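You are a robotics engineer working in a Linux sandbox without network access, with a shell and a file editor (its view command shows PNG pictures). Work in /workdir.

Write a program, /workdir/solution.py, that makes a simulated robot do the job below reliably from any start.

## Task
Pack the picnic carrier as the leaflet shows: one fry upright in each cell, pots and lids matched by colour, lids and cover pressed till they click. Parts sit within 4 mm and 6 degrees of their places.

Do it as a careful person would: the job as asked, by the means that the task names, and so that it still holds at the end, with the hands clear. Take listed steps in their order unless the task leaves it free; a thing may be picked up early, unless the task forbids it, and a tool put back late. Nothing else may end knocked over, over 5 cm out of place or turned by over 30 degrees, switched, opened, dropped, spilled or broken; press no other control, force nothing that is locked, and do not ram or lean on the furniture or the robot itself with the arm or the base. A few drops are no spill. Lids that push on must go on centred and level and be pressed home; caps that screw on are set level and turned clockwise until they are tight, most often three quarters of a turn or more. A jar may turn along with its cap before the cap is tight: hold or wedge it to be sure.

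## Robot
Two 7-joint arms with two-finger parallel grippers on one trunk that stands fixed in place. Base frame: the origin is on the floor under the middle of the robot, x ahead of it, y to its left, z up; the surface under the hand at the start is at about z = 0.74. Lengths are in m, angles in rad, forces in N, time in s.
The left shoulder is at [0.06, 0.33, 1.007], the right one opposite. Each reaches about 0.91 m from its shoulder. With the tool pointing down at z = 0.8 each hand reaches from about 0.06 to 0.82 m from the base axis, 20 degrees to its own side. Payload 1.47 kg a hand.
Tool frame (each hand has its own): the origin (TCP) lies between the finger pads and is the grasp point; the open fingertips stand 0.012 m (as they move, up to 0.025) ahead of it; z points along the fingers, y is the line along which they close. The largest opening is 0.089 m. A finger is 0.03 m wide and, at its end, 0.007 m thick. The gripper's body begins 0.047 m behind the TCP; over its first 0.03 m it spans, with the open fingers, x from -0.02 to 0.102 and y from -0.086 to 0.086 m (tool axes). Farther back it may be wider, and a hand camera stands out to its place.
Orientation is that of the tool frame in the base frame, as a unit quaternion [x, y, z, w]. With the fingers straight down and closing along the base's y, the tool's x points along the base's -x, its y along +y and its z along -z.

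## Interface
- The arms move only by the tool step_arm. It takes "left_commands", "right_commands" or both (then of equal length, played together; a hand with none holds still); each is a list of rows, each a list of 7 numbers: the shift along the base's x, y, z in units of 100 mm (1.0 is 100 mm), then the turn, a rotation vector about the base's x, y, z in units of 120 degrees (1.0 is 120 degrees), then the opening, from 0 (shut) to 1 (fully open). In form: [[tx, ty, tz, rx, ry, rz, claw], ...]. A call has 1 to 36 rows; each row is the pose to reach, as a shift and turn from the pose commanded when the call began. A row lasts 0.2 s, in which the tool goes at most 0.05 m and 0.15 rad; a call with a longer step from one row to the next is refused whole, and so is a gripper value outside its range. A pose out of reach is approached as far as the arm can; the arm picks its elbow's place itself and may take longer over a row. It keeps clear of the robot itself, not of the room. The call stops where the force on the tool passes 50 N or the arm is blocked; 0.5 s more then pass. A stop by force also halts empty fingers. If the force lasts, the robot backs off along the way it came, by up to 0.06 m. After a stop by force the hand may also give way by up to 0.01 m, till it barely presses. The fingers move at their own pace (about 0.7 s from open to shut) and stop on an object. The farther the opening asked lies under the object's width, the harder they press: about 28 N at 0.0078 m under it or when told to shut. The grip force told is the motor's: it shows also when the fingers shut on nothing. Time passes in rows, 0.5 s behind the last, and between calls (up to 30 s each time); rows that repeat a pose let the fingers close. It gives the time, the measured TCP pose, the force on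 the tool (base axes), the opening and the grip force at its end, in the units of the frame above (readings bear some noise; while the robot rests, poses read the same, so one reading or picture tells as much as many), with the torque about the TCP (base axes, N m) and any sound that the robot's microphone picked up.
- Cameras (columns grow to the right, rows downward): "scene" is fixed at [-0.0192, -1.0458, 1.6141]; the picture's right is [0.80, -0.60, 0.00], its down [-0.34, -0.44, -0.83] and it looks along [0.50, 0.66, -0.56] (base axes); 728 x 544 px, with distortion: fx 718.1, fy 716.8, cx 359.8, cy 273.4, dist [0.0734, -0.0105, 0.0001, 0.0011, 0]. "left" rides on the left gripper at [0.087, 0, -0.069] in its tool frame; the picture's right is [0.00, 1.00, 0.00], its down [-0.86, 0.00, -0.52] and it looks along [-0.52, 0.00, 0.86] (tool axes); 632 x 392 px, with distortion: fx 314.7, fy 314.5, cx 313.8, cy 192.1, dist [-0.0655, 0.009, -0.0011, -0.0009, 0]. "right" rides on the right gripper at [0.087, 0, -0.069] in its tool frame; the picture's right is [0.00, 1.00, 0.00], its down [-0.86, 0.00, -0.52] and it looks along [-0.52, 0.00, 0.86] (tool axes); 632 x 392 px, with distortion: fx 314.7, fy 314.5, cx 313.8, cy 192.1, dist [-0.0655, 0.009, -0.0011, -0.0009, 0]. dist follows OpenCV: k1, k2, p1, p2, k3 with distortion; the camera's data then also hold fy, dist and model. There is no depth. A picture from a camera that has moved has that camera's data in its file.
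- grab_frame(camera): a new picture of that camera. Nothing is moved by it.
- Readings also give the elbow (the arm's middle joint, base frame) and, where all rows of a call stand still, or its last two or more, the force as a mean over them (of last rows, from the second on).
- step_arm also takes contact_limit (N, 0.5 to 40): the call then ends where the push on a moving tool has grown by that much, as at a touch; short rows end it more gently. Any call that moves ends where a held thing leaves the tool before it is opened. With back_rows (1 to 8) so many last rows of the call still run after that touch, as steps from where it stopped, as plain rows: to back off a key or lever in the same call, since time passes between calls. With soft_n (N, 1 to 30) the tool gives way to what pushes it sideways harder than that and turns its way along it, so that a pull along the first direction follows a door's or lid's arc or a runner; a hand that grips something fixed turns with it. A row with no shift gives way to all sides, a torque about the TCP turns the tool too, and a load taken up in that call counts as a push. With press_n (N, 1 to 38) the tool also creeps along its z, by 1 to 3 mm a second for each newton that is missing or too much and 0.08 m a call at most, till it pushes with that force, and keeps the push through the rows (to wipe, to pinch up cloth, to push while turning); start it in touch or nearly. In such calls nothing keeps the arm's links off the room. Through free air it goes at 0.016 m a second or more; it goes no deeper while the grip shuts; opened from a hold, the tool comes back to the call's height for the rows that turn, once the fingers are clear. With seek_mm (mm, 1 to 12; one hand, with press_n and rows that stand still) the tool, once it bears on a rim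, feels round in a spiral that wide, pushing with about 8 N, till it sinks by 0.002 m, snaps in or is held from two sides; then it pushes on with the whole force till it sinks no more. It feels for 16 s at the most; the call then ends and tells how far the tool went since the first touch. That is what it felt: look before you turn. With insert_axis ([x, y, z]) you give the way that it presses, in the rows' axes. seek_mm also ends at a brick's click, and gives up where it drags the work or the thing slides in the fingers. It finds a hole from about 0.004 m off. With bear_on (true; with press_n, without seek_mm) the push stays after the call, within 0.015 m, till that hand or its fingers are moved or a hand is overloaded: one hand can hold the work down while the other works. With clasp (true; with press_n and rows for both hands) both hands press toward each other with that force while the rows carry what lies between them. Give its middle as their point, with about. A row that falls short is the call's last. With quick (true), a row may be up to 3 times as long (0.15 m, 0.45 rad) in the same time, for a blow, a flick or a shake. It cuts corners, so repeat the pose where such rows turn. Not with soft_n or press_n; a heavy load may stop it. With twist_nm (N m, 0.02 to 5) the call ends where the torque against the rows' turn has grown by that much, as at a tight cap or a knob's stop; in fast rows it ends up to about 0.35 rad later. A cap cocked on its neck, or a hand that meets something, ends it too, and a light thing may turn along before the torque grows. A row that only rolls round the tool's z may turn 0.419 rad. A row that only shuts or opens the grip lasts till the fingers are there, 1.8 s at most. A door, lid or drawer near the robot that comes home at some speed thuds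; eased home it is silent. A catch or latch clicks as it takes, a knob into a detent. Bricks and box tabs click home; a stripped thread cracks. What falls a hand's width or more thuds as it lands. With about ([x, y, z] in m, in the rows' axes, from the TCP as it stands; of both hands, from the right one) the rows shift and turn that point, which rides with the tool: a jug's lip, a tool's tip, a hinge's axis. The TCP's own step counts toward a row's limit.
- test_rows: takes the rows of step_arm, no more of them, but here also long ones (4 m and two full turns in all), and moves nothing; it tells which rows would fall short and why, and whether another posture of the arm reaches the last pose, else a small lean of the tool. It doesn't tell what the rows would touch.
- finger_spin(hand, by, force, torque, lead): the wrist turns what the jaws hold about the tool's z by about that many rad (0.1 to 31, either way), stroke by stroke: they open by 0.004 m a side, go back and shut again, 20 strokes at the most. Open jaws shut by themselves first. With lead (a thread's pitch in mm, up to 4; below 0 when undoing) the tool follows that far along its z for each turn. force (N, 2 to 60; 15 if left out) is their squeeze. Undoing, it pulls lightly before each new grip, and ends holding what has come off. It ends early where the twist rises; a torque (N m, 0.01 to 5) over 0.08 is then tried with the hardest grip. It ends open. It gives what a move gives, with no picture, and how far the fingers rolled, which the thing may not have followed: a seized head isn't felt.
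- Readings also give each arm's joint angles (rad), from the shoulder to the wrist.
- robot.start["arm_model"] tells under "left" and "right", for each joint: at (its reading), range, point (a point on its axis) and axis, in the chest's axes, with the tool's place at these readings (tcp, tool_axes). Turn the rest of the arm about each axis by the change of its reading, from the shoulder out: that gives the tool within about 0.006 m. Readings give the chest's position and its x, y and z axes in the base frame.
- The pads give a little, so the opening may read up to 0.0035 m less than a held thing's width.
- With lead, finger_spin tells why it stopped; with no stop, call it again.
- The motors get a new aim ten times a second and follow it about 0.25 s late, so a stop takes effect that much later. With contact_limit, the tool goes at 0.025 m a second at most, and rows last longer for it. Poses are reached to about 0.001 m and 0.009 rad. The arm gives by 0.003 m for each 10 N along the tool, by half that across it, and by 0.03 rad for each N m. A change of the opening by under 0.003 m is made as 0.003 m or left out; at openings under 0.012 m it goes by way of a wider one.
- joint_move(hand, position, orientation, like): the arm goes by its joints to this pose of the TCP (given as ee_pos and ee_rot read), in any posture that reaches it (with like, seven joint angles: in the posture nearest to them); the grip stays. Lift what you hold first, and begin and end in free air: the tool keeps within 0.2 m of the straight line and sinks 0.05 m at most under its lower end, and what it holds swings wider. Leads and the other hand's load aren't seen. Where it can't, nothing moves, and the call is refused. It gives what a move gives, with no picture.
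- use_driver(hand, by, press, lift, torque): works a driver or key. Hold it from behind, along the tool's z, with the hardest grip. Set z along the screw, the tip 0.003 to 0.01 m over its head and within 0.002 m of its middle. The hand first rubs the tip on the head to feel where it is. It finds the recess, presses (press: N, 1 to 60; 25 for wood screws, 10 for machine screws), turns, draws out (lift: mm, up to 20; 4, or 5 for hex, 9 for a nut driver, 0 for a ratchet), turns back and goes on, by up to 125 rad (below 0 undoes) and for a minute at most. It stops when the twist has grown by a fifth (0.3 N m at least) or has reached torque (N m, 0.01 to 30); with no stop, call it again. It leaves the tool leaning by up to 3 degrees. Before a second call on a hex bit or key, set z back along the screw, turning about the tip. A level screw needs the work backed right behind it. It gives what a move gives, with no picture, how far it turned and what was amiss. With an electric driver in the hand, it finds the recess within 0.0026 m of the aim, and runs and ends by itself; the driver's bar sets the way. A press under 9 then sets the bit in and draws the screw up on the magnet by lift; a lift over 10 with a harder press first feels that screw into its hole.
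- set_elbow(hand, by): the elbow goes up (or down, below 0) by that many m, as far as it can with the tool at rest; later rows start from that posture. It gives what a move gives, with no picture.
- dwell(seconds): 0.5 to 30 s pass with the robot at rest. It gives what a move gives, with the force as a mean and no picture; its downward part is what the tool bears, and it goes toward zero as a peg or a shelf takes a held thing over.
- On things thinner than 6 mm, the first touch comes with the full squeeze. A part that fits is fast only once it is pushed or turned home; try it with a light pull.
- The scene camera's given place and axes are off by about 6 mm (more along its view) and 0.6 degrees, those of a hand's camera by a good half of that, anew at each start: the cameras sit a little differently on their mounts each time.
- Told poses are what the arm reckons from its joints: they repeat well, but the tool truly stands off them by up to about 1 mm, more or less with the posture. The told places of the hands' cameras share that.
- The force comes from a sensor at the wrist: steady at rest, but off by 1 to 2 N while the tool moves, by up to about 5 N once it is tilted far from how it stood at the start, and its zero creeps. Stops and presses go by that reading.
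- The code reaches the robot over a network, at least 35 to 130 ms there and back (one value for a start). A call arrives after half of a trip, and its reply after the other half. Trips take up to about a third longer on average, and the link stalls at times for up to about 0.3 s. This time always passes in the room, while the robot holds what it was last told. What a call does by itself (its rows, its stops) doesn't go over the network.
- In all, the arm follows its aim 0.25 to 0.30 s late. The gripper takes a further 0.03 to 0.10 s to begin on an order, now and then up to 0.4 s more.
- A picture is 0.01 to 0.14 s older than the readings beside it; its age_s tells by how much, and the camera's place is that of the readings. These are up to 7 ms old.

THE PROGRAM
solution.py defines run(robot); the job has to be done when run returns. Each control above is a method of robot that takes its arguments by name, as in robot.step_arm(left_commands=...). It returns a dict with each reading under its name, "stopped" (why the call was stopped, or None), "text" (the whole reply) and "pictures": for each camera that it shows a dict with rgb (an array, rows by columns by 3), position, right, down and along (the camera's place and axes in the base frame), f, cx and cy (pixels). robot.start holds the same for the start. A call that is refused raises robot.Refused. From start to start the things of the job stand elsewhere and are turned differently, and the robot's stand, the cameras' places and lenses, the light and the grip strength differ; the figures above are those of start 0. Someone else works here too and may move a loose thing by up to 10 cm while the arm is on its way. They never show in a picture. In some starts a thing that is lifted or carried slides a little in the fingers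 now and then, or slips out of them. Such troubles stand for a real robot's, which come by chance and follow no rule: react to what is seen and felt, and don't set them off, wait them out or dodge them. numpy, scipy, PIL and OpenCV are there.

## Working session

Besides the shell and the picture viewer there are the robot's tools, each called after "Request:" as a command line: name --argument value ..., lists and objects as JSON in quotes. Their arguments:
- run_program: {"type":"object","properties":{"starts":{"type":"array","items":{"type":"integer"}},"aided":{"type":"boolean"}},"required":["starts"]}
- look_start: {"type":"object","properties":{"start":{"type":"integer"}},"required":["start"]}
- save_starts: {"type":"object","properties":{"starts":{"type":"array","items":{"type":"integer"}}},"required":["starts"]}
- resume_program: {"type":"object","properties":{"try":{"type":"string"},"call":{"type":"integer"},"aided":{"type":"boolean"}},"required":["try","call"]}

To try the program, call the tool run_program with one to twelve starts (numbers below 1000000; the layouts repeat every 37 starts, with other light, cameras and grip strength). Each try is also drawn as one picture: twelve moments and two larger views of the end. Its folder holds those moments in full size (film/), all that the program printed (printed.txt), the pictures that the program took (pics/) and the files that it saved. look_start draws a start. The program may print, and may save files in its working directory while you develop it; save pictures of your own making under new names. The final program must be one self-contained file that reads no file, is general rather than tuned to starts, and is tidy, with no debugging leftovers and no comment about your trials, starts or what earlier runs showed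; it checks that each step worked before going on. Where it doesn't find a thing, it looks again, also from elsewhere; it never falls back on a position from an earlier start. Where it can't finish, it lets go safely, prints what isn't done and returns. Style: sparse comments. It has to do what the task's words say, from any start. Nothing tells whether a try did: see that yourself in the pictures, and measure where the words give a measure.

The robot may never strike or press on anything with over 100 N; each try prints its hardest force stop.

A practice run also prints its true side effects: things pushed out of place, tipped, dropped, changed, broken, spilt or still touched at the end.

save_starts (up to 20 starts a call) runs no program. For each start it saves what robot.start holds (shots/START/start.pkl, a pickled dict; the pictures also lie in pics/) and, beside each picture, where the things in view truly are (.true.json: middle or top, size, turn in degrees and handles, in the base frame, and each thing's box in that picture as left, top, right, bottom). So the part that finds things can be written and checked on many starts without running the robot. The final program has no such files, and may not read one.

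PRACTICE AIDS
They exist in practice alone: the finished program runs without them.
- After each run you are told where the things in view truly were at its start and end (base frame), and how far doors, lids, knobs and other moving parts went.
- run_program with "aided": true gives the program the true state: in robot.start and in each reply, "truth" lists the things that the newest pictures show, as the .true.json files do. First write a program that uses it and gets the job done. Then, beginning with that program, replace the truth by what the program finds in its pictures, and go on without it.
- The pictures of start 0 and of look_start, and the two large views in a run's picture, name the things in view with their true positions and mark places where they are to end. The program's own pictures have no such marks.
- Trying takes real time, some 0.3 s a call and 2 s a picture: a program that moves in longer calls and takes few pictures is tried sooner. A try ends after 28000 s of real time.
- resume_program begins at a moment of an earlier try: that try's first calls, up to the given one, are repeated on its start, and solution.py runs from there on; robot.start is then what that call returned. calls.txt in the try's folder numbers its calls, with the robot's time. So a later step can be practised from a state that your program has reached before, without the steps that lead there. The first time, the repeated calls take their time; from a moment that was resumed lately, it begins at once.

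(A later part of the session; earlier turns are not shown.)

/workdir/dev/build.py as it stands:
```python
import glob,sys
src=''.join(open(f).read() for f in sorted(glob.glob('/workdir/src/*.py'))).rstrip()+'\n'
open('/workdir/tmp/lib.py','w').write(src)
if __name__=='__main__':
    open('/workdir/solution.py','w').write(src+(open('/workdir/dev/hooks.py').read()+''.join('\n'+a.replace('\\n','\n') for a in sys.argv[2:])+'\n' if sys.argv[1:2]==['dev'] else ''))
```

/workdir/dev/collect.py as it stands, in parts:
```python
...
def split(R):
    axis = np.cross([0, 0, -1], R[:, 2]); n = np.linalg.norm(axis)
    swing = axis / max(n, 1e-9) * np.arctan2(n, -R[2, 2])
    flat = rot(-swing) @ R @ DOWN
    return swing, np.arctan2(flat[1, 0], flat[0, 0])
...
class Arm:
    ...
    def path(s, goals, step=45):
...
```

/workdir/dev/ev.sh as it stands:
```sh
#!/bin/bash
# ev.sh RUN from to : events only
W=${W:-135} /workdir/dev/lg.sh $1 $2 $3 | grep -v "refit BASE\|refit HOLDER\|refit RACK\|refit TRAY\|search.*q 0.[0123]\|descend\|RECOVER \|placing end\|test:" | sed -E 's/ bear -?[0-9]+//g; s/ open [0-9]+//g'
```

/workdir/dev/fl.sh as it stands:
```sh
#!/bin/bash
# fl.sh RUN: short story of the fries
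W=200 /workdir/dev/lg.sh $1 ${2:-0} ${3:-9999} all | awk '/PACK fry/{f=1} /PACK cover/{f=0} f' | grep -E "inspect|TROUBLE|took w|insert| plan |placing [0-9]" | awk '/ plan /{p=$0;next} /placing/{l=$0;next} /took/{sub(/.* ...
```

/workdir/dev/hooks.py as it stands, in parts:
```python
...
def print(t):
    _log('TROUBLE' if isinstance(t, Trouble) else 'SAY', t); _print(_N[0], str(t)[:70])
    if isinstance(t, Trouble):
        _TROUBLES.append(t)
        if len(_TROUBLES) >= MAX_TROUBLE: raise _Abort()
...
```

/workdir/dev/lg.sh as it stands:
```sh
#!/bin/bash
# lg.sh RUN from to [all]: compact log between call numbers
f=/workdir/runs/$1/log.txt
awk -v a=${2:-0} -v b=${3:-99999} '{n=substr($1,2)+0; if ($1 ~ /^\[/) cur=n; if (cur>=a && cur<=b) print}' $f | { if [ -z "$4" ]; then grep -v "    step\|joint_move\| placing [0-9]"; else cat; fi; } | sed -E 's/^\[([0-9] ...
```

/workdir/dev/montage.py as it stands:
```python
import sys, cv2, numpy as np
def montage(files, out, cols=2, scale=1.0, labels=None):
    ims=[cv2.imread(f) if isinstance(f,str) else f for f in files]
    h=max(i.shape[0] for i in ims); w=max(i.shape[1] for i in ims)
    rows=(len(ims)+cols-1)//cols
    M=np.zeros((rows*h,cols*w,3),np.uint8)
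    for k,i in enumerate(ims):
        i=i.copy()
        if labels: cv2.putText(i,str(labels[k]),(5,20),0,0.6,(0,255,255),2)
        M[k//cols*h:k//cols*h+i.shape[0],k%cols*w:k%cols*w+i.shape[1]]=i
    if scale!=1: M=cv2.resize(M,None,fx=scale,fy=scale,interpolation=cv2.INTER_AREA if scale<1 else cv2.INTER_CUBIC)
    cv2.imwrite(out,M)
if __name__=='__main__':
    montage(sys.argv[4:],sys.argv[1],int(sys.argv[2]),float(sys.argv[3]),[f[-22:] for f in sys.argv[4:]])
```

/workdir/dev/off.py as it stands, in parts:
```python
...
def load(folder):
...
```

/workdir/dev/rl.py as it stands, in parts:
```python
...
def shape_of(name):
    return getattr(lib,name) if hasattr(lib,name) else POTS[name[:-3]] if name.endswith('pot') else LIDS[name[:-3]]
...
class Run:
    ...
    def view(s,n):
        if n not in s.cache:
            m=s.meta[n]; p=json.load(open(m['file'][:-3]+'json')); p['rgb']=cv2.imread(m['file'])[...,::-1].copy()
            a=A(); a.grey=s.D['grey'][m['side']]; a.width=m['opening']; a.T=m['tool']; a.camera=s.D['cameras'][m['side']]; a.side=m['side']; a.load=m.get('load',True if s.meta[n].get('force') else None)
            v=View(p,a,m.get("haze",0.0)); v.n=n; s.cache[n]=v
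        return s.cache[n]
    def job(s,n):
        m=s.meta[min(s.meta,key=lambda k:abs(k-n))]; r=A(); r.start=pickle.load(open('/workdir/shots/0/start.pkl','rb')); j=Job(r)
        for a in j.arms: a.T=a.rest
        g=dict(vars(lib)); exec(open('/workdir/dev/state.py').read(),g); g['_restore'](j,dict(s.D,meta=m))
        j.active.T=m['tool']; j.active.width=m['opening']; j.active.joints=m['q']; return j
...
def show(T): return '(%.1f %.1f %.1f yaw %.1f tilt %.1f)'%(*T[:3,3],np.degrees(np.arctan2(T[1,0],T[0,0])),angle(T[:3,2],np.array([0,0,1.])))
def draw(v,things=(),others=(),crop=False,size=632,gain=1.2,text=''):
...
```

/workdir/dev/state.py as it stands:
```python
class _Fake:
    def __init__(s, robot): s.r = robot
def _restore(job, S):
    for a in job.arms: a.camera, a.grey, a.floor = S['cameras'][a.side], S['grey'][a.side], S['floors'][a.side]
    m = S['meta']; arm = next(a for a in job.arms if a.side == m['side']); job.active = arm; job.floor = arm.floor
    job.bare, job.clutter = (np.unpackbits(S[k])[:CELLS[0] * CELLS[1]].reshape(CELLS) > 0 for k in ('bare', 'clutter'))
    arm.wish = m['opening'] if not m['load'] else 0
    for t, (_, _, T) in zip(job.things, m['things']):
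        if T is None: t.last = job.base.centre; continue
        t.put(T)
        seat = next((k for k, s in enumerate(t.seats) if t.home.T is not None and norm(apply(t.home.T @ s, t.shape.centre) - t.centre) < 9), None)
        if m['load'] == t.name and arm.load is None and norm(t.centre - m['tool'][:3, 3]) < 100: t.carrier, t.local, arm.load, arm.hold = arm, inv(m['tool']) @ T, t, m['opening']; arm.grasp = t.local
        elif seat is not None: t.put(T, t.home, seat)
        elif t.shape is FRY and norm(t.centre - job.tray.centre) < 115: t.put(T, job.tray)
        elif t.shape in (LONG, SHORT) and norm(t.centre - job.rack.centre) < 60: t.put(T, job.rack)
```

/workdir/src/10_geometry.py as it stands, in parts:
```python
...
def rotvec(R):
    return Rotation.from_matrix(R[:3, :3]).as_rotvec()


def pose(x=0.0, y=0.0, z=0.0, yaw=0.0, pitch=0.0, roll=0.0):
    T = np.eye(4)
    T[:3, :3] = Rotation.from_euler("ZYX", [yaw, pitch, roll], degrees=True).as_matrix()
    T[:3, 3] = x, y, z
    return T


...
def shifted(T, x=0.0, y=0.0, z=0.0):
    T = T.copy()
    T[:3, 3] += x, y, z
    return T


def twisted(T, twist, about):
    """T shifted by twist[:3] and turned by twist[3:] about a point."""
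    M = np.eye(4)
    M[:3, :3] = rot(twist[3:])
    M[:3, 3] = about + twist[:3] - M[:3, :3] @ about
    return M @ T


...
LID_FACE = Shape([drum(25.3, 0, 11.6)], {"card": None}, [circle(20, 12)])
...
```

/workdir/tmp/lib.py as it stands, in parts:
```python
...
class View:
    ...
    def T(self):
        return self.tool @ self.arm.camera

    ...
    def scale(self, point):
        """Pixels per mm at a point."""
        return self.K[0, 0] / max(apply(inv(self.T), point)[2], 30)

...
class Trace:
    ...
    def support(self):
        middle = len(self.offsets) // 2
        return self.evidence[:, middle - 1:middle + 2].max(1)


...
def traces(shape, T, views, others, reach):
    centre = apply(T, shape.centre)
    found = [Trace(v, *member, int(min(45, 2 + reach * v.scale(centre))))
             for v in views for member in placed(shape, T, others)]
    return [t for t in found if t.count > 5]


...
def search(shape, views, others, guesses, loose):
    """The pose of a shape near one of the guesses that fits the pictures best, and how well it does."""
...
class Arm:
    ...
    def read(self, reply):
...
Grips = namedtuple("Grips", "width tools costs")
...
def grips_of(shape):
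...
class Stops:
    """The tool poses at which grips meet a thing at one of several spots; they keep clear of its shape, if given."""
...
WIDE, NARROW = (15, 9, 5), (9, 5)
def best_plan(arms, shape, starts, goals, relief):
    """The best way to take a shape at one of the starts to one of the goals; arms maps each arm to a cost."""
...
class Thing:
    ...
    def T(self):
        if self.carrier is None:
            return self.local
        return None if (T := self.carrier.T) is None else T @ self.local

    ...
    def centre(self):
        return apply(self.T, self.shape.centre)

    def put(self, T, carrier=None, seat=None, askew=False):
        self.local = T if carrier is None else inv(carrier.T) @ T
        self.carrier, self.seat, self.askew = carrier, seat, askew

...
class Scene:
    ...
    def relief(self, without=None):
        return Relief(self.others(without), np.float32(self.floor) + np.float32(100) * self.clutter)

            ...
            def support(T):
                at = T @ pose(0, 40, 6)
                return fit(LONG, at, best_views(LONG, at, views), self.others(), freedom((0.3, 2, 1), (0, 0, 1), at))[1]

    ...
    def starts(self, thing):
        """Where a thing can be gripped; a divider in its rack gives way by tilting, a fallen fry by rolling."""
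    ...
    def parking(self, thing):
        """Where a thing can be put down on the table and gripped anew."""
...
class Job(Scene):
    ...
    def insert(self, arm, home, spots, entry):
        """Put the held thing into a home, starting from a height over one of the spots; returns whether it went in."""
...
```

```bash
cd /workdir && dev/ev.sh 023_start24 120 160; echo; dev/ev.sh 023_start35 122 156; echo; W=150 dev/lg.sh 023_start23 452 480 all | grep -v "placing end"
```

```text
120 took w 43.2 q [0.7 0.4 -0.2 2 0.1 0.7 -0.4]
124 grip yellowpot q 0.82 d [0.3 0.1 0.3] err [0.3 0.4 0.5]
127 grip yellowpot q 0.81 d [0.3 0.1 0.2] err [-0.2 0.7 0.4]
129 insert True
133 refit yellowpot q 0.91 d [0.4 0.1 0] err [0.7 -0.2 -0.4]
133 inspect yellow pot 1.00 local (54.8 37.4 6.0 yaw -30.0 tilt 0.0) TRUE off [-0.1 -0.2 0.3] yaw 0 tilt 0
133 PACKED yellow pot True
133 PACK white lid (506.7 -361.5 739.9 yaw 0.2 tilt 0.0)
133 plan right cost 4.9 w 50 pick[0.3 lean 15 slack 334] place[0.9 lean 15 slack 28 seat 0 drop 3]
137 refit whitelid q 0.66 d [0 -0.4 0.1] 
137 refit yellowlid q 0.88 d [0.2 -0.2 0.1] 
137 refit whitelid q 0.66 d [0 0 0.1] 
137 DRAG white lid (506.7 -361.8 751.9 yaw 0.2 tilt 180.0)
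141 TROUBLE no grip on the white lid
152 refit purplelid q 0.94 d [0.2 0 0] 
152 refit yellowlid q 0.89 d [-0.3 0.2 0] 
152 search whitelid 3 14 q 0.79 (517.1 -369.6 739.8 yaw 0.2 tilt 0.0)
152 RECOVERED (517.1 -369.6 739.8 yaw 0.2 tilt 0.0)
152 plan right cost 5.3 w 50 pick[0.3 lean 15 slack 252] place[1.1 lean 15 slack 26 seat 0 drop 3]
156 refit whitelid q 0.81 d [-0.2 0 0] 
156 refit whitelid q 0.81 d [0 0 0] 
156 plan right cost 5.1 w 50 pick[0.3 lean 15 slack 251] place[1.1 lean 15 slack 31 seat 0 drop 3]
160 took w 50.7 q [0.4 0.4 -0.4 2.2 -0.2 0.6 2]

123 grip yellowpot q 0.80 d [0.1 0.2 -0.1] r [0 0.5 0] err [1 -1.3 -0.9]
125 insert True
129 refit yellowpot q 0.87 d [0.1 0.1 0] err [-0.5 1.2 0.8]
129 inspect yellow pot 1.00 local (55.2 37.0 6.0 yaw -150.0 tilt 0.0) TRUE off [0.7 -0.4 0.3] yaw 0 tilt 0
129 PACKED yellow pot True
129 PACK white lid (487.1 -318.0 741.1 yaw 0.1 tilt 0.0)
129 plan right cost 3.7 w 50 pick[0.0 lean -0 slack 297] place[0.6 lean -0 slack 105 seat 0 drop 3]
134 refit whitelid q 0.71 d [-0.1 0 0.1] err [0 1 0.9]
134 refit yellowlid q 0.90 d [-0.8 -1.1 0.1] 
134 refit whitelid q 0.71 d [0 0 0.1] err [0 1 0.9]
134 DRAG white lid (487.0 -318.0 753.1 yaw 0.1 tilt 180.0)
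138 TROUBLE no grip on the white lid
149 refit purplelid q 0.86 d [-0.2 -1.9 -0.1] err [0.9 -0.9 0.8]
149 refit yellowlid q 0.84 d [0.5 -0.7 -0.2] 
149 search whitelid 3 14 q 0.81 (491.4 -319.1 740.9 yaw -0.8 tilt 0.0)
149 RECOVERED (491.4 -319.1 740.9 yaw -0.8 tilt 0.0)
149 plan right cost 3.8 w 50 pick[0.0 lean -0 slack 293] place[0.7 lean 0 slack 105 seat 0 drop 3]
153 refit whitelid q 0.81 d [-0.1 1.2 0.1] err [0.3 1.1 0.9]
153 refit yellowlid q 0.91 d [-0.3 0.5 0] 
153 refit whitelid q 0.81 d [0 0 0] err [0.3 1.1 0.9]
153 plan right cost 3.8 w 50 pick[0.0 lean -0 slack 293] place[0.7 lean 0 slack 105 seat 0 drop 3]

453 refit BASE q 0.82 d [0.3 0.3 0] err [-0.1 0.4 0.1]
453 refit HOLDER q 0.94 d [-0.1 0.2 0] err [0 0.5 0.1]
453 inspect fry 1.00 local (36.0 16.9 4.0 yaw 0.7 tilt 0.0) TRUE off [0.3 -3.1 0] yaw 0 tilt 0
453 PACKED fry True
453 plan right cost 6.2 w 19 pick[1.7 lean -0 bear -25 slack 46 open 28] place[0.7 lean -0 bear 60 slack 59 open 28 seat 0 drop 0]
454 step l 22 [374.5 336.6 1031] F [-0.2, 0.0, 1.1] w 0.0288 q [-0.3 -0.6 0.2 2.4 0.1 1.3 -0.2] 
455 step l 7 [329.7 399.9 1060.7] F [-0.3, 0.2, 0.7] w 0.0288 q [-0.3 -0.7 0.1 2.4 0 1.5 -0.3] 
457 step r 22 [585.6 -87.9 894.7] F [-0.4, -0.2, 0.1] w 0.028 q [0 0.3 0.5 2.1 -0.2 0.5 0.2] 
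458 step r 5 [609.7 -58.8 879.3] F [-0.3, -0.4, 0.3] w 0.028 q [0.1 0.4 0.4 1.9 -0.3 0.5 0.2] 
460 refit BASE q 0.80 d [0.6 -0.7 0] err [0.5 -0.2 -0.8]
460 refit HOLDER q 0.93 d [0 0 0] err [0.7 -0.1 -0.8]
460 plan right cost 4.5 w 19 pick[0.7 lean -0 bear -25 slack 46 open 34] place[0.9 lean 0 bear -27 slack 74 open 28 seat 4 drop 0]
462 step r 11 [664 -32.4 861.8] F [0.1, -0.2, 0.3] w 0.034 q [0.3 0.8 0.3 1.1 -0.2 1.2 0.5] 
463 step r 9 [664.6 -32.1 842.2] F [-0.7, -0.3, 3.4] w 0.034 q [0.3 0.9 0.3 1.2 -0.2 1.2 0.6] 
463 descend short 2.4
463 TROUBLE something is in the way of the fry
464 step r 5 [663 -32 864.5] F [-0.1, -0.6, 0.4] w 0.034 q [0.3 0.8 0.3 1.1 -0.2 1.2 0.6] 
464 PACK fry (663.8 -32.2 749.2 yaw -88.8 tilt 0.0)
465 step r 11 [610.8 -59.1 878.7] F [-0.5, -0.4, 0.0] w 0.034 q [0 0.4 0.4 1.9 -0.3 0.5 0.2] 
467 refit BASE q 0.80 d [-0.2 0.1 0] err [0.3 -0.2 -0.8]
467 refit HOLDER q 0.93 d [0 0.1 0] err [0.5 0 -0.8]
467 inspect fry 1.00 local (36.2 17.0 4.0 yaw 1.2 tilt 0.0) TRUE off [0.3 -3.1 0] yaw 0 tilt 0
467 PACKED fry True
467 plan right cost 5.0 w 19 pick[0.7 lean -0 bear -25 slack 57 open 34] place[0.8 lean -0 bear 61 slack 65 open 28 seat 0 drop 0]
470 refit BASE q 0.79 d [0 -0.1 0] err [0.3 -0.3 -0.8]
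470 refit HOLDER q 0.93 d [0 0 0] err [0.4 -0.1 -0.8]
470 plan right cost 5.0 w 19 pick[0.7 lean -0 bear -25 slack 57 open 34] place[0.8 lean 0 bear 61 slack 65 open 28 seat 0 drop 0]
472 step r 11 [651.5 -33 860.9] F [-0.5, -0.5, 0.6] w 0.034 q [0.2 0.8 0.3 1.2 -0.3 1.2 0.6] 
473 step r 9 [652.7 -31.8 842] F [-0.8, -0.5, 3.2] w 0.034 q [0.3 0.8 0.3 1.2 -0.3 1.1 0.6] 
473 descend short 2.2
473 TROUBLE something is in the way of the fry
474 step r 5 [651.9 -32.1 864.4] F [-0.1, -0.1, -0.1] w 0.034 q [0.3 0.8 0.3 1.2 -0.3 1.2 0.6] 
474 PACK fry (663.7 -32.1 749.2 yaw -88.1 tilt 0.0)
475 step r 11 [609.7 -59.3 878.9] F [-0.1, -0.6, 0.5] w 0.034 q [0 0.4 0.4 1.9 -0.3 0.5 0.2] 
477 refit BASE q 0.80 d [0 0 0] err [0.3 -0.2 -0.8]
477 refit HOLDER q 0.93 d [0 0 0] err [0.5 0 -0.8]
477 inspect fry 1.00 local (36.4 17.1 4.0 yaw 0.0 tilt 0.0) TRUE off [0.3 -3.1 0] yaw 0 tilt 0
477 PACKED fry True
477 STRAIGHT True astray True
477 PACK fry (749.4 292.5 762.2 yaw -95.5 tilt 90.0)
477 plan left cost 12.8 w 19 pick[3.9 lean 45 bear 12 slack 179 open 28] place[5.0 lean -45 bear 122 slack 128 open 28 seat 4 drop 8]
478 step r 22 [354.7 -370.1 1044.4] F [-0.1, -0.3, 0.0] w 0.034 q [-0.3 -0.7 0.1 2.4 0.1 1.4 -0.3] 
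479 step r 5 [330.4 -399.8 1059.6] F [-0.5, -0.2, 0.0] w 0.034 q [-0.4 -0.7 0.1 2.4 0.1 1.5 -0.3] 
```

```bash
cd /workdir && grep -E "^\[(462|463|473|537|538) " runs/023_start23/log.txt | cut -c1-260; dev/fl.sh 023_start23 | cut -c1-170; python dev/rl.py 023_start23 3 420 453:a 460:a 467:a; sed -n '462,464p' runs/023_start23/calls.txt | cut -c1-300
```

```text
[462 823s]     step r 11 [664.  -32.4 861.8] F [0.1, -0.2, 0.3] w 0.034 q [ 0.3  0.8  0.3  1.1 -0.2  1.2  0.5] 
[463 826s]     step r 9 [664.6 -32.1 842.2] F [-0.7, -0.3, 3.4] w 0.034 q [ 0.3  0.9  0.3  1.2 -0.2  1.2  0.6] 
[463 826s]    descend short 2.4 2.4s
[463 826s] TROUBLE something is in the way of the fry
[473 850s]     step r 9 [652.7 -31.8 842. ] F [-0.8, -0.5, 3.2] w 0.034 q [ 0.3  0.8  0.3  1.2 -0.3  1.1  0.6] 
[473 850s]    descend short 2.2 2.4s
[473 850s] TROUBLE something is in the way of the fry
[537 964s]     step l 12 [629.9  -0.1 862.6] F [-0.8, 0.3, 1.0] w 0.0248 q [ 0.2  0.8  0.6  1.2 -0.4  1.2  0.8] 
[538 966s]     step l 9 [630.7  -0.7 842.7] F [-1.0, 0.4, 3.8] w 0.0248 q [ 0.2  0.9  0.6  1.3 -0.5  1.2  0.8] 
[538 966s]    descend short 2.1 2.2s
[538 966s] TROUBLE something is in the way of the fry
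370 w19.2 [4.9 lean 45 open 34] -> lean -45 seat 1 drop 0 True; 383 1.00 (0.4 17.1 yaw 1.1) [0.5 -0.1 0] yaw 1 tilt 0
391 w20.0 [2.3 lean 45 open 34] -> lean -45 seat 3 drop 0 True; 403 1.00 (-32.5 17.5 yaw 0.0) [0.7 -0.1 0] yaw 0 tilt 0
414 w20.0 [2.3 lean 45 open 34] -> lean -45 seat 2 drop 8 True; 426 1.00 (-31.5 -16.4 yaw 0.4) [-0.3 -0.9 0] yaw 0 tilt 0
440 w20.0 [4.9 lean 45 open 24] -> lean -45 seat 5 drop 8 True; 453 1.00 (36.0 16.9 yaw 0.7) [0.3 -3.1 0] yaw 0 tilt 0
 463 TROUBLE something is in the way of the fry
 467 1.00 (36.2 17.0 yaw 1.2) [0.3 -3.1 0] yaw 0 tilt 0
 473 TROUBLE something is in the way of the fry
 477 1.00 (36.4 17.1 yaw 0.0) [0.3 -3.1 0] yaw 0 tilt 0
488 w20.0 [3.9 lean 45 open 28] -> lean -45 seat 4 drop 8 True; 501 1.00 (34.1 -15.7 yaw 2.4) [0.3 -1.9 0] yaw 0 tilt 0
513 w20.0 [3.9 lean 45 open 28] -> lean -45 seat 0 drop 8 True; 528 1.00 (4.4 -15.6 yaw 1.9) [0.5 -4.9 0] yaw 1 tilt 0
 538 TROUBLE something is in the way of the fry
 542 1.00 (4.2 -15.6 yaw 1.7) [0.5 -4.9 0] yaw 1 tilt 0
554 w18.4 [4.7 lean -0 open 24] -> lean 0 seat 0 drop 0 True; 568 1.00 (-1.9 -16.3 yaw -89.0) [0.5 2.1 0] yaw 1 tilt 0
 570 1.00 (-1.9 -16.3 yaw -89.5) [0.5 2.1 0] yaw 1 tilt 0
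 573 1.00 (33.4 -15.6 yaw -0.6) [1.3 -1.9 0] yaw 1 tilt 0
 576 1.00 (36.5 17.0 yaw 0.7) [0.2 -3.1 0] yaw 0 tilt 0
583 w18.4 [1.9 lean 15 open 28] -> lean 15 seat 5 drop 4 True; 593 1.00 (32.5 16.6 yaw -0.0) [0.3 0.9 0] yaw 0 tilt 0
 596 1.00 (-32.4 17.5 yaw -0.6) [0.7 -0.1 0] yaw 0 tilt 0
 599 1.00 (0.5 17.4 yaw 1.5) [0.5 -0.1 0] yaw 0 tilt 0
 602 1.00 (-31.5 -16.4 yaw 0.4) [0.7 -0.9 0] yaw 0 tilt 0
462 859.6 s step_arm
463 862.0 s step_arm
464 863.6 s step_arm
```

View /workdir/tmp/o.png

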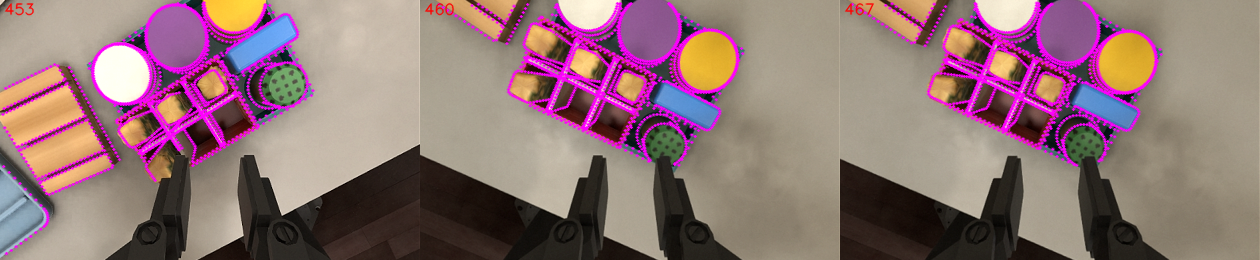

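```bash
cd /workdir && for r in runs/022* runs/023*; do awk -v r=$(basename $r) '/ plan /{p=$0} /    step/{s2=s1; s1=s; s=$0} /took w 1[789]|took w 20|in the way of the fry/{ if (p ~ /w 19 pick\[[0-9.]+ lean -?(0|15) /) {t=($0 ~ /took/) ? s1 : s; sub(/q \[.*/,"",t); sub(/.*step/,"",t); q=p; sub(/.*pick/,"",q); sub(/ place.*/,"",q); print r, $1, ($0 ~ /took/ ? "ok " : "HIT"), t, q}}' $r/log.txt; done | sed -E 's/ +/ /g' | awk '{print}' | cut -c1-150 | head -40; cat dev/m_grip.py | head -40
```

```text
022_start113 [414 ok l 11 [509.9 0.9 819.8] F [0.0, -0.1, -0.1] w 0.0336 [0.0 lean 0 bear -15 slack 163 open 34]
022_start113 [431 ok l 11 [623. -51.3 830.8] F [0.1, 0.0, -0.3] w 0.0347 [0.1 lean 0 bear -52 slack 41 open 34]
022_start113 [529 HIT r 10 [650.6 -52. 842.9] F [-0.6, -0.4, 2.9] w 0.0339 [2.9 lean 15 bear -24 slack 126 open 34]
022_start113 [577 ok l 11 [505.3 1. 824.2] F [0.8, -0.2, 0.4] w 0.0339 [0.3 lean 15 bear 34 slack 220 open 34]
022_start117 [435 ok l 11 [610.6 -1.4 830.5] F [0.7, 0.2, 0.7] w 0.0335 [0.1 lean -0 bear 22 slack 78 open 34]
022_start117 [479 ok r 10 [642.3 -21.4 842.3] F [-0.9, -0.4, 1.8] w 0.028 [4.0 lean 15 bear 55 slack 96 open 28]
022_start121 [537 ok l 10 [611.4 44.1 840.5] F [-0.1, -0.1, 0.5] w 0.0283 [2.0 lean -15 bear -75 slack 79 open 28]
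022_start121 [608 ok r 10 [643.5 0.9 842.2] F [0.4, 0.4, 2.0] w 0.0276 [4.0 lean 15 bear 54 slack 86 open 28]
022_start122 [358 ok l 12 [709.1 41.3 831.4] F [0.1, 0.3, -0.3] w 0.0345 [0.4 lean 15 bear 45 slack 54 open 34]
022_start122 [507 ok l 10 [661.3 73.8 837.8] F [-0.1, -0.1, -0.3] w 0.0289 [3.9 lean 15 bear 18 slack 127 open 28]
022_start122 [528 ok l 11 [669.7 85.3 837.7] F [0.4, 0.1, -0.3] w 0.0289 [2.0 lean 15 bear -49 slack 104 open 28]
022_start126 [403 ok l 12 [714.1 67.9 829. ] F [-0.3, -0.4, -0.2] w 0.0335 [0.4 lean 15 bear -54 slack 53 open 34]
022_start126 [424 ok l 12 [713.2 68.4 830.6] F [-0.2, -0.3, -0.5] w 0.0345 [0.9 lean 15 bear -84 slack 22 open 34]
022_start126 [470 ok l 11 [683.1 100.6 829.9] F [0.0, 0.0, -0.7] w 0.0348 [0.1 lean 0 bear 19 slack 57 open 34]
022_start126 [591 HIT l 11 [678.2 97.7 843.5] F [0.2, 0.4, 0.0] w 0.0276 [4.2 lean 15 bear 106 slack 38 open 28]
022_start126 [618 ok l 10 [677.8 61.9 838.3] F [-0.2, -0.3, -0.2] w 0.0276 [2.1 lean -15 bear -83 slack 36 open 28]
022_start130 [396 ok l 11 [593.1 8.9 831.4] F [-0.1, 1.4, -0.3] w 0.034 [0.2 lean -0 bear -59 slack 97 open 34]
022_start131 [382 ok l 12 [636.2 89.3 831.9] F [0.4, 0.6, -0.5] w 0.0335 [0.1 lean -0 bear 22 slack 96 open 34]
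023_start21 [379 ok l 11 [ 508.6 -169.6 821.5] F [0.0, -0.5, 0.7] w 0.0341 [0.0 lean -0 bear 13 slack 50 open 34]
023_start21 [396 ok l 11 [654.8 -6.8 831.5] F [-0.1, -0.4, 0.7] w 0.0344 [0.1 lean -0 bear 26 slack 37 open 34]
023_start23 [463 HIT r 9 [664.6 -32.1 842.2] F [-0.7, -0.3, 3.4] w 0.034 [0.7 lean -0 bear -25 slack 46 open 34]
023_start23 [473 HIT r 9 [652.7 -31.8 842. ] F [-0.8, -0.5, 3.2] w 0.034 [0.7 lean -0 bear -25 slack 57 open 34]
023_start23 [538 HIT l 9 [630.7 -0.7 842.7] F [-1.0, 0.4, 3.8] w 0.0248 [4.7 lean -0 bear 32 slack 60 open 24]
023_start23 [554 ok l 9 [631.6 -0.7 842.4] F [-1.1, 0.5, 4.0] w 0.0248 [4.7 lean -0 bear 32 slack 61 open 24]
023_start23 [583 ok l 10 [655.6 -32.2 840.7] F [-0.7, 0.2, 1.3] w 0.0272 [1.9 lean 15 bear 33 slack 76 open 28]
023_start29 [487 ok l 9 [ 556. -100.7 843.4] F [-0.3, -0.3, 1.9] w 0.0337 [0.7 lean -0 bear 33 slack 63 open 34]
023_start29 [543 ok l 9 [ 545.3 -131.6 843.6] F [-0.5, 0.3, 0.0] w 0.0275 [1.7 lean -0 bear 33 slack 50 open 28]
023_start30 [449 ok l 12 [497.6 159. 820. ] F [0.5, 0.0, 0.3] w 0.0336 [0.3 lean 15 bear 20 slack 310 open 34]
023_start30 [486 ok l 11 [492.3 160.2 824.8] F [0.6, 0.1, 0.0] w 0.0348 [0.3 lean 15 bear 18 slack 316 open 34]
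023_start31 [359 ok l 11 [ 545.7 -147.4 832.4] F [-0.6, 0.8, 0.0] w 0.0344 [0.0 lean -0 bear -7 slack 39 open 34]
023_start31 [494 ok r 11 [469.1 8.4 824.8] F [0.4, -0.2, 0.1] w 0.034 [0.0 lean 0 bear 5 slack 189 open 34]
023_start31 [516 ok r 10 [ 543.6 -184.9 842.3] F [-0.3, 0.0, 3.2] w 0.024 [4.8 lean -0 bear -68 slack 213 open 24]
023_start32 [432 ok l 11 [713.1 375.8 782.9] F [-0.2, 0.4, -0.3] w 0.034 [8.3 lean 15 bear -24 slack 126 open 34]
import sys; sys.path.insert(0,'dev')
from geo import *
from montage import montage
P=pickle.load(open('dev/grip.pkl','rb'))
MOUNT.update(pickle.load(open('tmp/mount0.pkl','rb')))
def pl(c,ax,off,u0,u1,z0,z1,res,grid=20,gain=2.2):
    U,Z=np.meshgrid(np.arange(u0,u1,res),np.arange(z0,z1,res)); Q=np.zeros((U.size,3)); Q[:,ax]=U.ravel(); Q[:,2]=Z.ravel(); Q[:,1-ax]=off
    uv=proj(c,Rot.from_quat(c['oquat']).apply(Q/1000)+c['otcp']+[0,0,0.0012]).astype(np.float32)
    im=cv2.remap(c['rgb'][...,::-1].astype(np.float32),uv[:,0].reshape(U.shape),uv[:,1].reshape(U.shape),cv2.INTER_CUBIC)
    im=(255*np.clip(im/255,0,1)**0.55).astype(np.uint8)
    for u in range(int(np.ceil(u0/grid))*grid,u1,grid):
        cv2.putText(im,str(u),(int((u-u0)/res)-10,12),0,0.4,(0,0,255),1)
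        for z in range(int(np.ceil(z0/grid))*grid,z1,grid):
            cv2.drawMarker(im,(int((u-u0)/res),int((z-z0)/res)),(0,0,255),cv2.MARKER_CROSS,5); cv2.putText(im,str(z),(0,int((z-z0)/res)+4),0,0.4,(0,0,255),1)
    return im
a=[pl(P[i],1,-12,-90,90,-90,35,0.33,10 if 0 else 20) for i in range(4)]
montage(a,'tmp/m1.png',2)
b=[pl(P[4],1,0,-120,120,-260,40,0.55),pl(P[5],0,0,-90,150,-260,40,0.55),pl(P[6],0,0,-90,150,-260,40,0.55)]
montage(b,'tmp/m2.png',3)
```

```bash
cd /workdir && cat > tmp/lf.py <<'E'
import sys; sys.path.insert(0,'/workdir/dev')
from rl import *
rows=[];ims=[]
for r in sorted(g for p in sys.argv[1].split(',') for g in glob.glob('/workdir/runs/%s*'%p)):
    R=Run(r); seen=set()
    for f in R.fits:
        if f['shape'].endswith('lid') and f['who'] in('refit','search') and f['q']>0.55 and f['U'][2,3]<770 and (f['n'],f['shape']) not in seen and f['views'] and min(f['views'])>sorted(R.meta)[17]:
            seen.add((f['n'],f['shape'])); V=[R.view(n) for n in f['views']]; T=f['U']
            if T[2,2]<0: T=T@pose(z=12,roll=180)
            oth=[(shape_of(s),t) for s,t in f['others']]
            tr=traces(LID_FACE,T,V,oth,0)
            if not tr: continue
            s=np.hstack([t.support() for t in tr]); rows.append((s.mean(),os.path.basename(r),f['n'],f['shape'],len(V),V[0].scale(T[:3,3]),np.percentile(s,[50,75,90]),draw(V[-1],[(LID_FACE,T)],oth,crop=True,size=150,gain=1,text='%.2f'%s.mean())))
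    R.cache.clear()
rows.sort(key=lambda r:-r[0]); np.set_printoptions(precision=2)
for r in rows[:16]: print('%.2f %s %d %s views %d scale %.1f'%r[:6],r[6])
print(len(rows))
cv2.imwrite('tmp/o.png',np.vstack([np.hstack([r[7] for r in rows[k:k+8]]) for k in (0,8)]))
E
python tmp/lf.py 021,022,023
```

```text
0.77 021_start1 692 whitelid views 3 scale 1.3 [0.88 0.91 0.91]
0.47 021_start16 910 whitelid views 3 scale 1.2 [0.55 0.75 0.94]
0.45 021_start16 865 whitelid views 2 scale 1.1 [0.5  0.76 0.81]
0.44 021_start16 684 whitelid views 1 scale 1.5 [0.47 0.67 0.69]
0.44 021_start16 827 whitelid views 8 scale 0.8 [0.45 0.77 0.89]
0.42 021_start16 1052 whitelid views 3 scale 0.8 [0.39 0.69 0.86]
0.41 021_start16 377 whitelid views 1 scale 1.8 [0.46 0.68 0.7 ]
0.41 021_start1 428 whitelid views 1 scale 1.7 [0.42 0.7  0.7 ]
0.41 021_start16 479 whitelid views 1 scale 1.7 [0.45 0.68 0.7 ]
0.41 021_start16 428 whitelid views 1 scale 1.7 [0.44 0.66 0.7 ]
0.40 021_start16 1113 whitelid views 3 scale 1.2 [0.4  0.65 0.79]
0.40 021_start16 651 whitelid views 3 scale 0.9 [0.43 0.66 0.77]
0.39 021_start1 302 whitelid views 1 scale 1.7 [0.39 0.69 0.7 ]
0.39 021_start1 365 whitelid views 1 scale 1.7 [0.33 0.71 0.79]
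0.38 021_start16 529 whitelid views 1 scale 1.8 [0.41 0.68 0.7 ]
0.38 021_start16 580 whitelid views 1 scale 1.8 [0.38 0.67 0.7 ]
322
```

View /workdir/tmp/o.png

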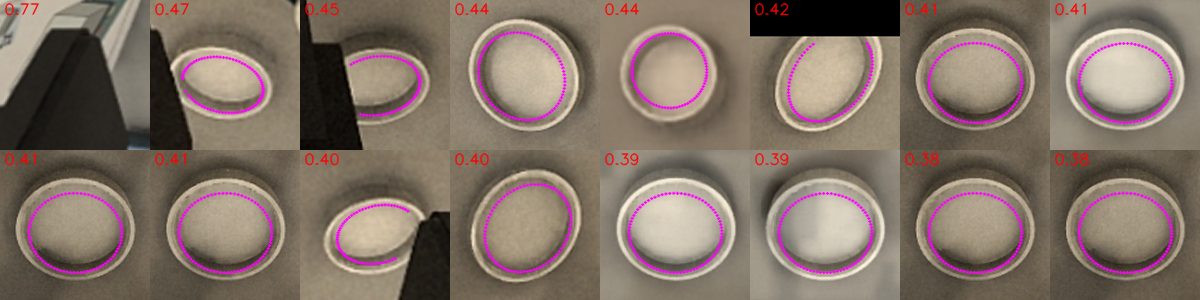

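```bash
cd /workdir && sed -i "s/^print(len(rows))/print(len(rows),[(round(float(r[0]),2),r[3][0]) for r in rows[16:50]])/" tmp/lf.py && python tmp/lf.py 021 | tail -1; python tmp/lf.py 022,023 | head -9
```

```text
138 [(0.38, 'w'), (0.38, 'w'), (0.37, 'w'), (0.37, 'w'), (0.36, 'w'), (0.36, 'w'), (0.36, 'w'), (0.35, 'w'), (0.34, 'w'), (0.33, 'w'), (0.33, 'w'), (0.32, 'w'), (0.31, 'w'), (0.31, 'w'), (0.31, 'w'), (0.22, 'p'), (0.2, 'w'), (0.2, 'p'), (0.19, 'p'), (0.14, 'p'), (0.13, 'p'), (0.1, 'y'), (0.08, 'p'), (0.07, 'w'), (0.07, 'p'), (0.07, 'w'), (0.06, 'y'), (0.06, 'p'), (0.06, 'p'), (0.06, 'y'), (0.05, 'p'), (0.05, 'w'), (0.04, 'y'), (0.04, 'y')]
0.13 023_start24 137 whitelid views 1 scale 1.7 [0.03 0.18 0.39]
0.13 023_start35 134 whitelid views 1 scale 1.8 [0.09 0.21 0.33]
0.09 022_start117 134 whitelid views 1 scale 1.8 [0.05 0.12 0.23]
0.07 023_start31 131 whitelid views 1 scale 1.8 [0.02 0.1  0.19]
0.07 022_start126 137 whitelid views 1 scale 1.6 [0.05 0.09 0.15]
0.07 023_start35 175 purplelid views 1 scale 1.8 [0.04 0.11 0.16]
0.06 023_start24 179 purplelid views 1 scale 1.7 [0.05 0.11 0.15]
0.06 023_start35 153 whitelid views 1 scale 1.8 [0.04 0.09 0.14]
0.06 022_start122 71 purplelid views 1 scale 1.9 [0.05 0.09 0.12]
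```

View /workdir/tmp/o.png

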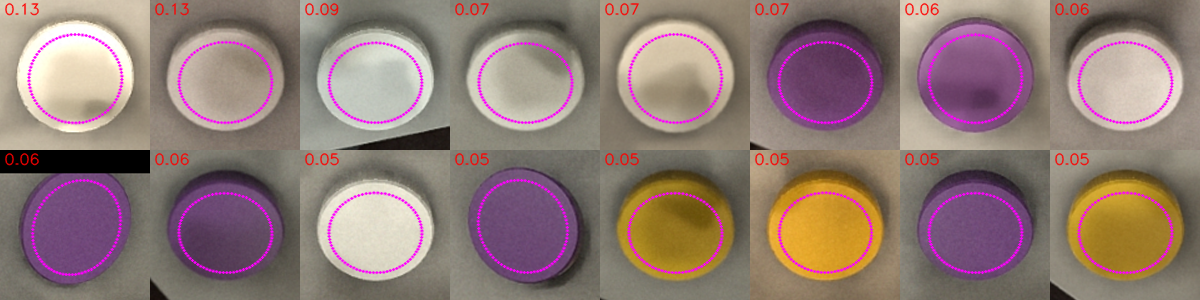

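```bash
cd /workdir && cat > tmp/l2.py <<'E'
import sys; sys.path.insert(0,'/workdir/dev')
from rl import *
import time
for r,n in ('023_start24',137),('023_start35',134),('023_start28',135),('023_start29',135),('023_start30',135),('023_start31',131):
    R=Run(r); j=R.job(n)
    for t in j.lids:
        if t.seat is not None: continue
        T0=t.T; t.put(t.T@pose(z=12,roll=180)); arms={a:0 for a in j.arms}; rel=j.relief(t); st=j.starts(t); sp=j.parking(t)
        c=[best_plan(arms,t.shape,st,[s],rel) for s in sp]
        pk=[min(Stops(a,t.shape,Grips(g.width,g.tools[m],None),st,rel,WIDE).bounds.min() for a in j.arms) for g in grips_of(t.shape) for L in (60,45,30) for m in [abs(np.degrees(np.arccos(g.tools[:,2,2]))-L)<1]]
        print(r,t.name,t.centre.round(),'pick60/45/30',np.round(pk,1),len(sp),sorted((round(float(p.cost),1),p.place.spot.drop) for p in c if p.arm)[:3],flush=True); t.put(T0)
E
timeout 500 python tmp/l2.py
```

```text
023_start24 white lid [ 507. -361.  746.] pick60/45/30 [4.  2.3 1. ] 50 []
023_start24 purple lid [ 510. -187.  746.] pick60/45/30 [4.  2.3 1. ] 50 []
023_start24 yellow lid [ 497. -267.  746.] pick60/45/30 [4.  2.3 1. ] 50 []
023_start35 white lid [ 487. -318.  747.] pick60/45/30 [4.  2.3 1. ] 50 []
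023_start35 purple lid [ 437. -132.  747.] pick60/45/30 [4.1 2.3 1. ] 50 []
023_start35 yellow lid [ 456. -228.  747.] pick60/45/30 [4.  2.3 1. ] 50 []
023_start28 white lid [ 530. -461.  747.] pick60/45/30 [4.1 2.4 1. ] 50 []
023_start28 purple lid [ 493. -281.  747.] pick60/45/30 [4.  2.3 1. ] 50 []
023_start28 yellow lid [ 527. -382.  747.] pick60/45/30 [4.  2.4 1.1] 50 []
023_start29 white lid [ 514. -439.  747.] pick60/45/30 [4.3 2.6 1. ] 50 []
023_start29 purple lid [ 561. -281.  747.] pick60/45/30 [4.  2.3 1. ] 50 []
023_start29 yellow lid [ 495. -360.  747.] pick60/45/30 [4.  2.3 1. ] 50 []
023_start30 white lid [ 432. -345.  746.] pick60/45/30 [4.  2.3 1. ] 50 []
023_start30 purple lid [ 446. -138.  746.] pick60/45/30 [4.  2.3 1. ] 50 []
023_start30 yellow lid [ 452. -246.  746.] pick60/45/30 [4.  2.3 1. ] 50 []
023_start31 white lid [ 529. -468.  746.] pick60/45/30 [4.  2.3 1. ] 50 []
023_start31 purple lid [ 430. -285.  747.] pick60/45/30 [4.1 2.3 1.1] 50 []
023_start31 yellow lid [ 442. -399.  746.] pick60/45/30 [4.  2.3 1. ] 50 []
```

```bash
cd /workdir && cat > tmp/k1.py <<'E'
import sys; sys.path.insert(0,'/workdir/dev')
from rl import *
import re
st=pickle.load(open('shots/0/start.pkl','rb'))
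def fk(side,q):
    m=st['arm_model'][side]; T=np.eye(4); T[:3,:3]=np.array(m['tool_axes']).T; T[:3,3]=np.array(m['tcp'])*1000
    for a,p,ax,v in reversed(list(zip(m['at'],m['point'],m['axis'],q))):
        T=twisted(T,np.r_[0,0,0,np.array(ax)*(v-a)],np.array(p)*1000)
    return shifted(T,*np.array(st['chest position'])*1000)
if __name__=='__main__':
    R=Run('023_start21'); E=[]
    for n,m in R.meta.items():
        T=fk(m['side'],m['q']); E.append(np.r_[(T-m['tool'])[:3,3],np.degrees(rotvec(T@inv(m['tool'])))])
    print(np.abs(E).max(0)); print(show(fk('left',Arm.POSTURE)),show(fk('right',Arm.POSTURE)))
    seen=set()
    for f in sorted(glob.glob('runs/02*/log.txt')+glob.glob('runs/01[67]*/log.txt')):
        L=open(f).read().split('\n')
        for a,b in zip(L,L[1:]):
            if 'joint_move' in b and 'step' in a:
                side={'l':'left','r':'right'}[a.split('step ')[1][0]]; q=np.array(re.search(r'q \[(.*?)\]',a)[1].split(),float)
                key=(side,tuple((q/0.5).round()))
                if key in seen or (q[5]>0 and 'REF' not in b and abs(q[2])<2.3 and abs(q[4])<1): continue
                seen.add(key); P=np.array([fk(side,q+(Arm.POSTURE-q)*s)[:3,3] for s in np.linspace(0,1,21)])
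                print(f[5:17],side[0],q,'REF' if 'REF' in b else 'ok ','min',P.min(0).round(),'max',P.max(0).round())
E
python tmp/k1.py
```

```text
[0.8 1.1 1.1 0.2 0.2 0.2]
(317.4 382.1 1046.7 yaw -0.0 tilt 176.7) (317.5 -382.2 1046.7 yaw 0.0 tilt 176.6)
016_start0/l l [-2.4  0.9  2.5  2.3 -0.5  1.6  0.3] ok  min [295. 365. 873.] max [ 352.  413. 1064.]
016_start0/l r [-2.6  0.9  2.6  2.3 -0.4  1.6  0.2] ok  min [ 291. -422.  875.] max [ 339. -369. 1082.]
016_start22/ r [-2.3  1.   2.5  2.3 -0.5  1.7  0.4] ok  min [ 284. -401.  875.] max [ 334. -345. 1070.]
016_start26/ l [ 1.8  1.  -2.5  2.3  0.5  1.7 -0.9] ok  min [279. 366. 875.] max [ 326.  435. 1070.]
016_start26/ l [ 2.3  0.8 -2.8  2.4  0.3  1.5 -0.6] ok  min [281. 359. 866.] max [ 323.  428. 1057.]
016_start3/l r [-2.1  1.1  2.4  2.3 -0.6  1.8  0.5] ok  min [ 275. -399.  874.] max [ 330. -341. 1049.]
016_start34/ l [-2.6  0.9  2.6  2.3 -0.4  1.6  0.2] ok  min [291. 369. 875.] max [ 339.  422. 1082.]
016_start34/ l [-1.6  0.8  2.1  2.   2.5 -1.6 -2.5] ok  min [317. 281. 980.] max [ 654.  408. 1057.]
016_start34/ l [-1.8  0.6  2.1  2.   2.6 -1.5 -2.7] ok  min [317. 303. 995.] max [ 649.  461. 1056.]
016_start5/l l [ 2.1  0.9 -2.6  2.3  0.4  1.6 -0.7] ok  min [294. 358. 875.] max [ 340.  415. 1082.]
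016_start8/l l [ 1.7  1.  -2.5  2.3  0.6  1.7 -0.9] ok  min [284. 366. 875.] max [ 339.  443. 1070.]
017_start12/ l [-2.2  1.   2.5  2.3 -0.6  1.7  0.4] ok  min [289. 343. 874.] max [ 348.  401. 1070.]
017_start5/l l [ 2.3  0.8 -2.7  2.4  0.3  1.5 -0.6] ok  min [283. 352. 864.] max [ 330.  411. 1047.]
021_start1/l l [ 2.5  0.7 -2.9  2.4  0.2  1.5 -0.5] ok  min [282. 356. 868.] max [ 322.  416. 1047.]
021_start3/l l [-2.   1.2  2.4  2.3 -0.7  1.8  0.6] ok  min [278. 331. 867.] max [ 347.  397. 1055.]
021_start34/ l [-1.2 -0.3  0.8  2.  -3.  -1.4  2.6] ok  min [ 311.  310. 1047.] max [ 587.  512. 1270.]
021_start34/ l [-0.8 -0.2  0.5  2.  -3.1 -1.4  2.8] ok  min [ 308.  291. 1043.] max [ 588.  507. 1259.]
022_start120 l [-1.7  0.7  2.1  2.   2.6 -1.5 -2.6] ok  min [317. 290. 982.] max [ 651.  423. 1055.]
023_start21/ l [-2.   0.5  2.1  2.   2.8 -1.4 -2.9] REF min [317. 318. 984.] max [ 639.  503. 1066.]
```

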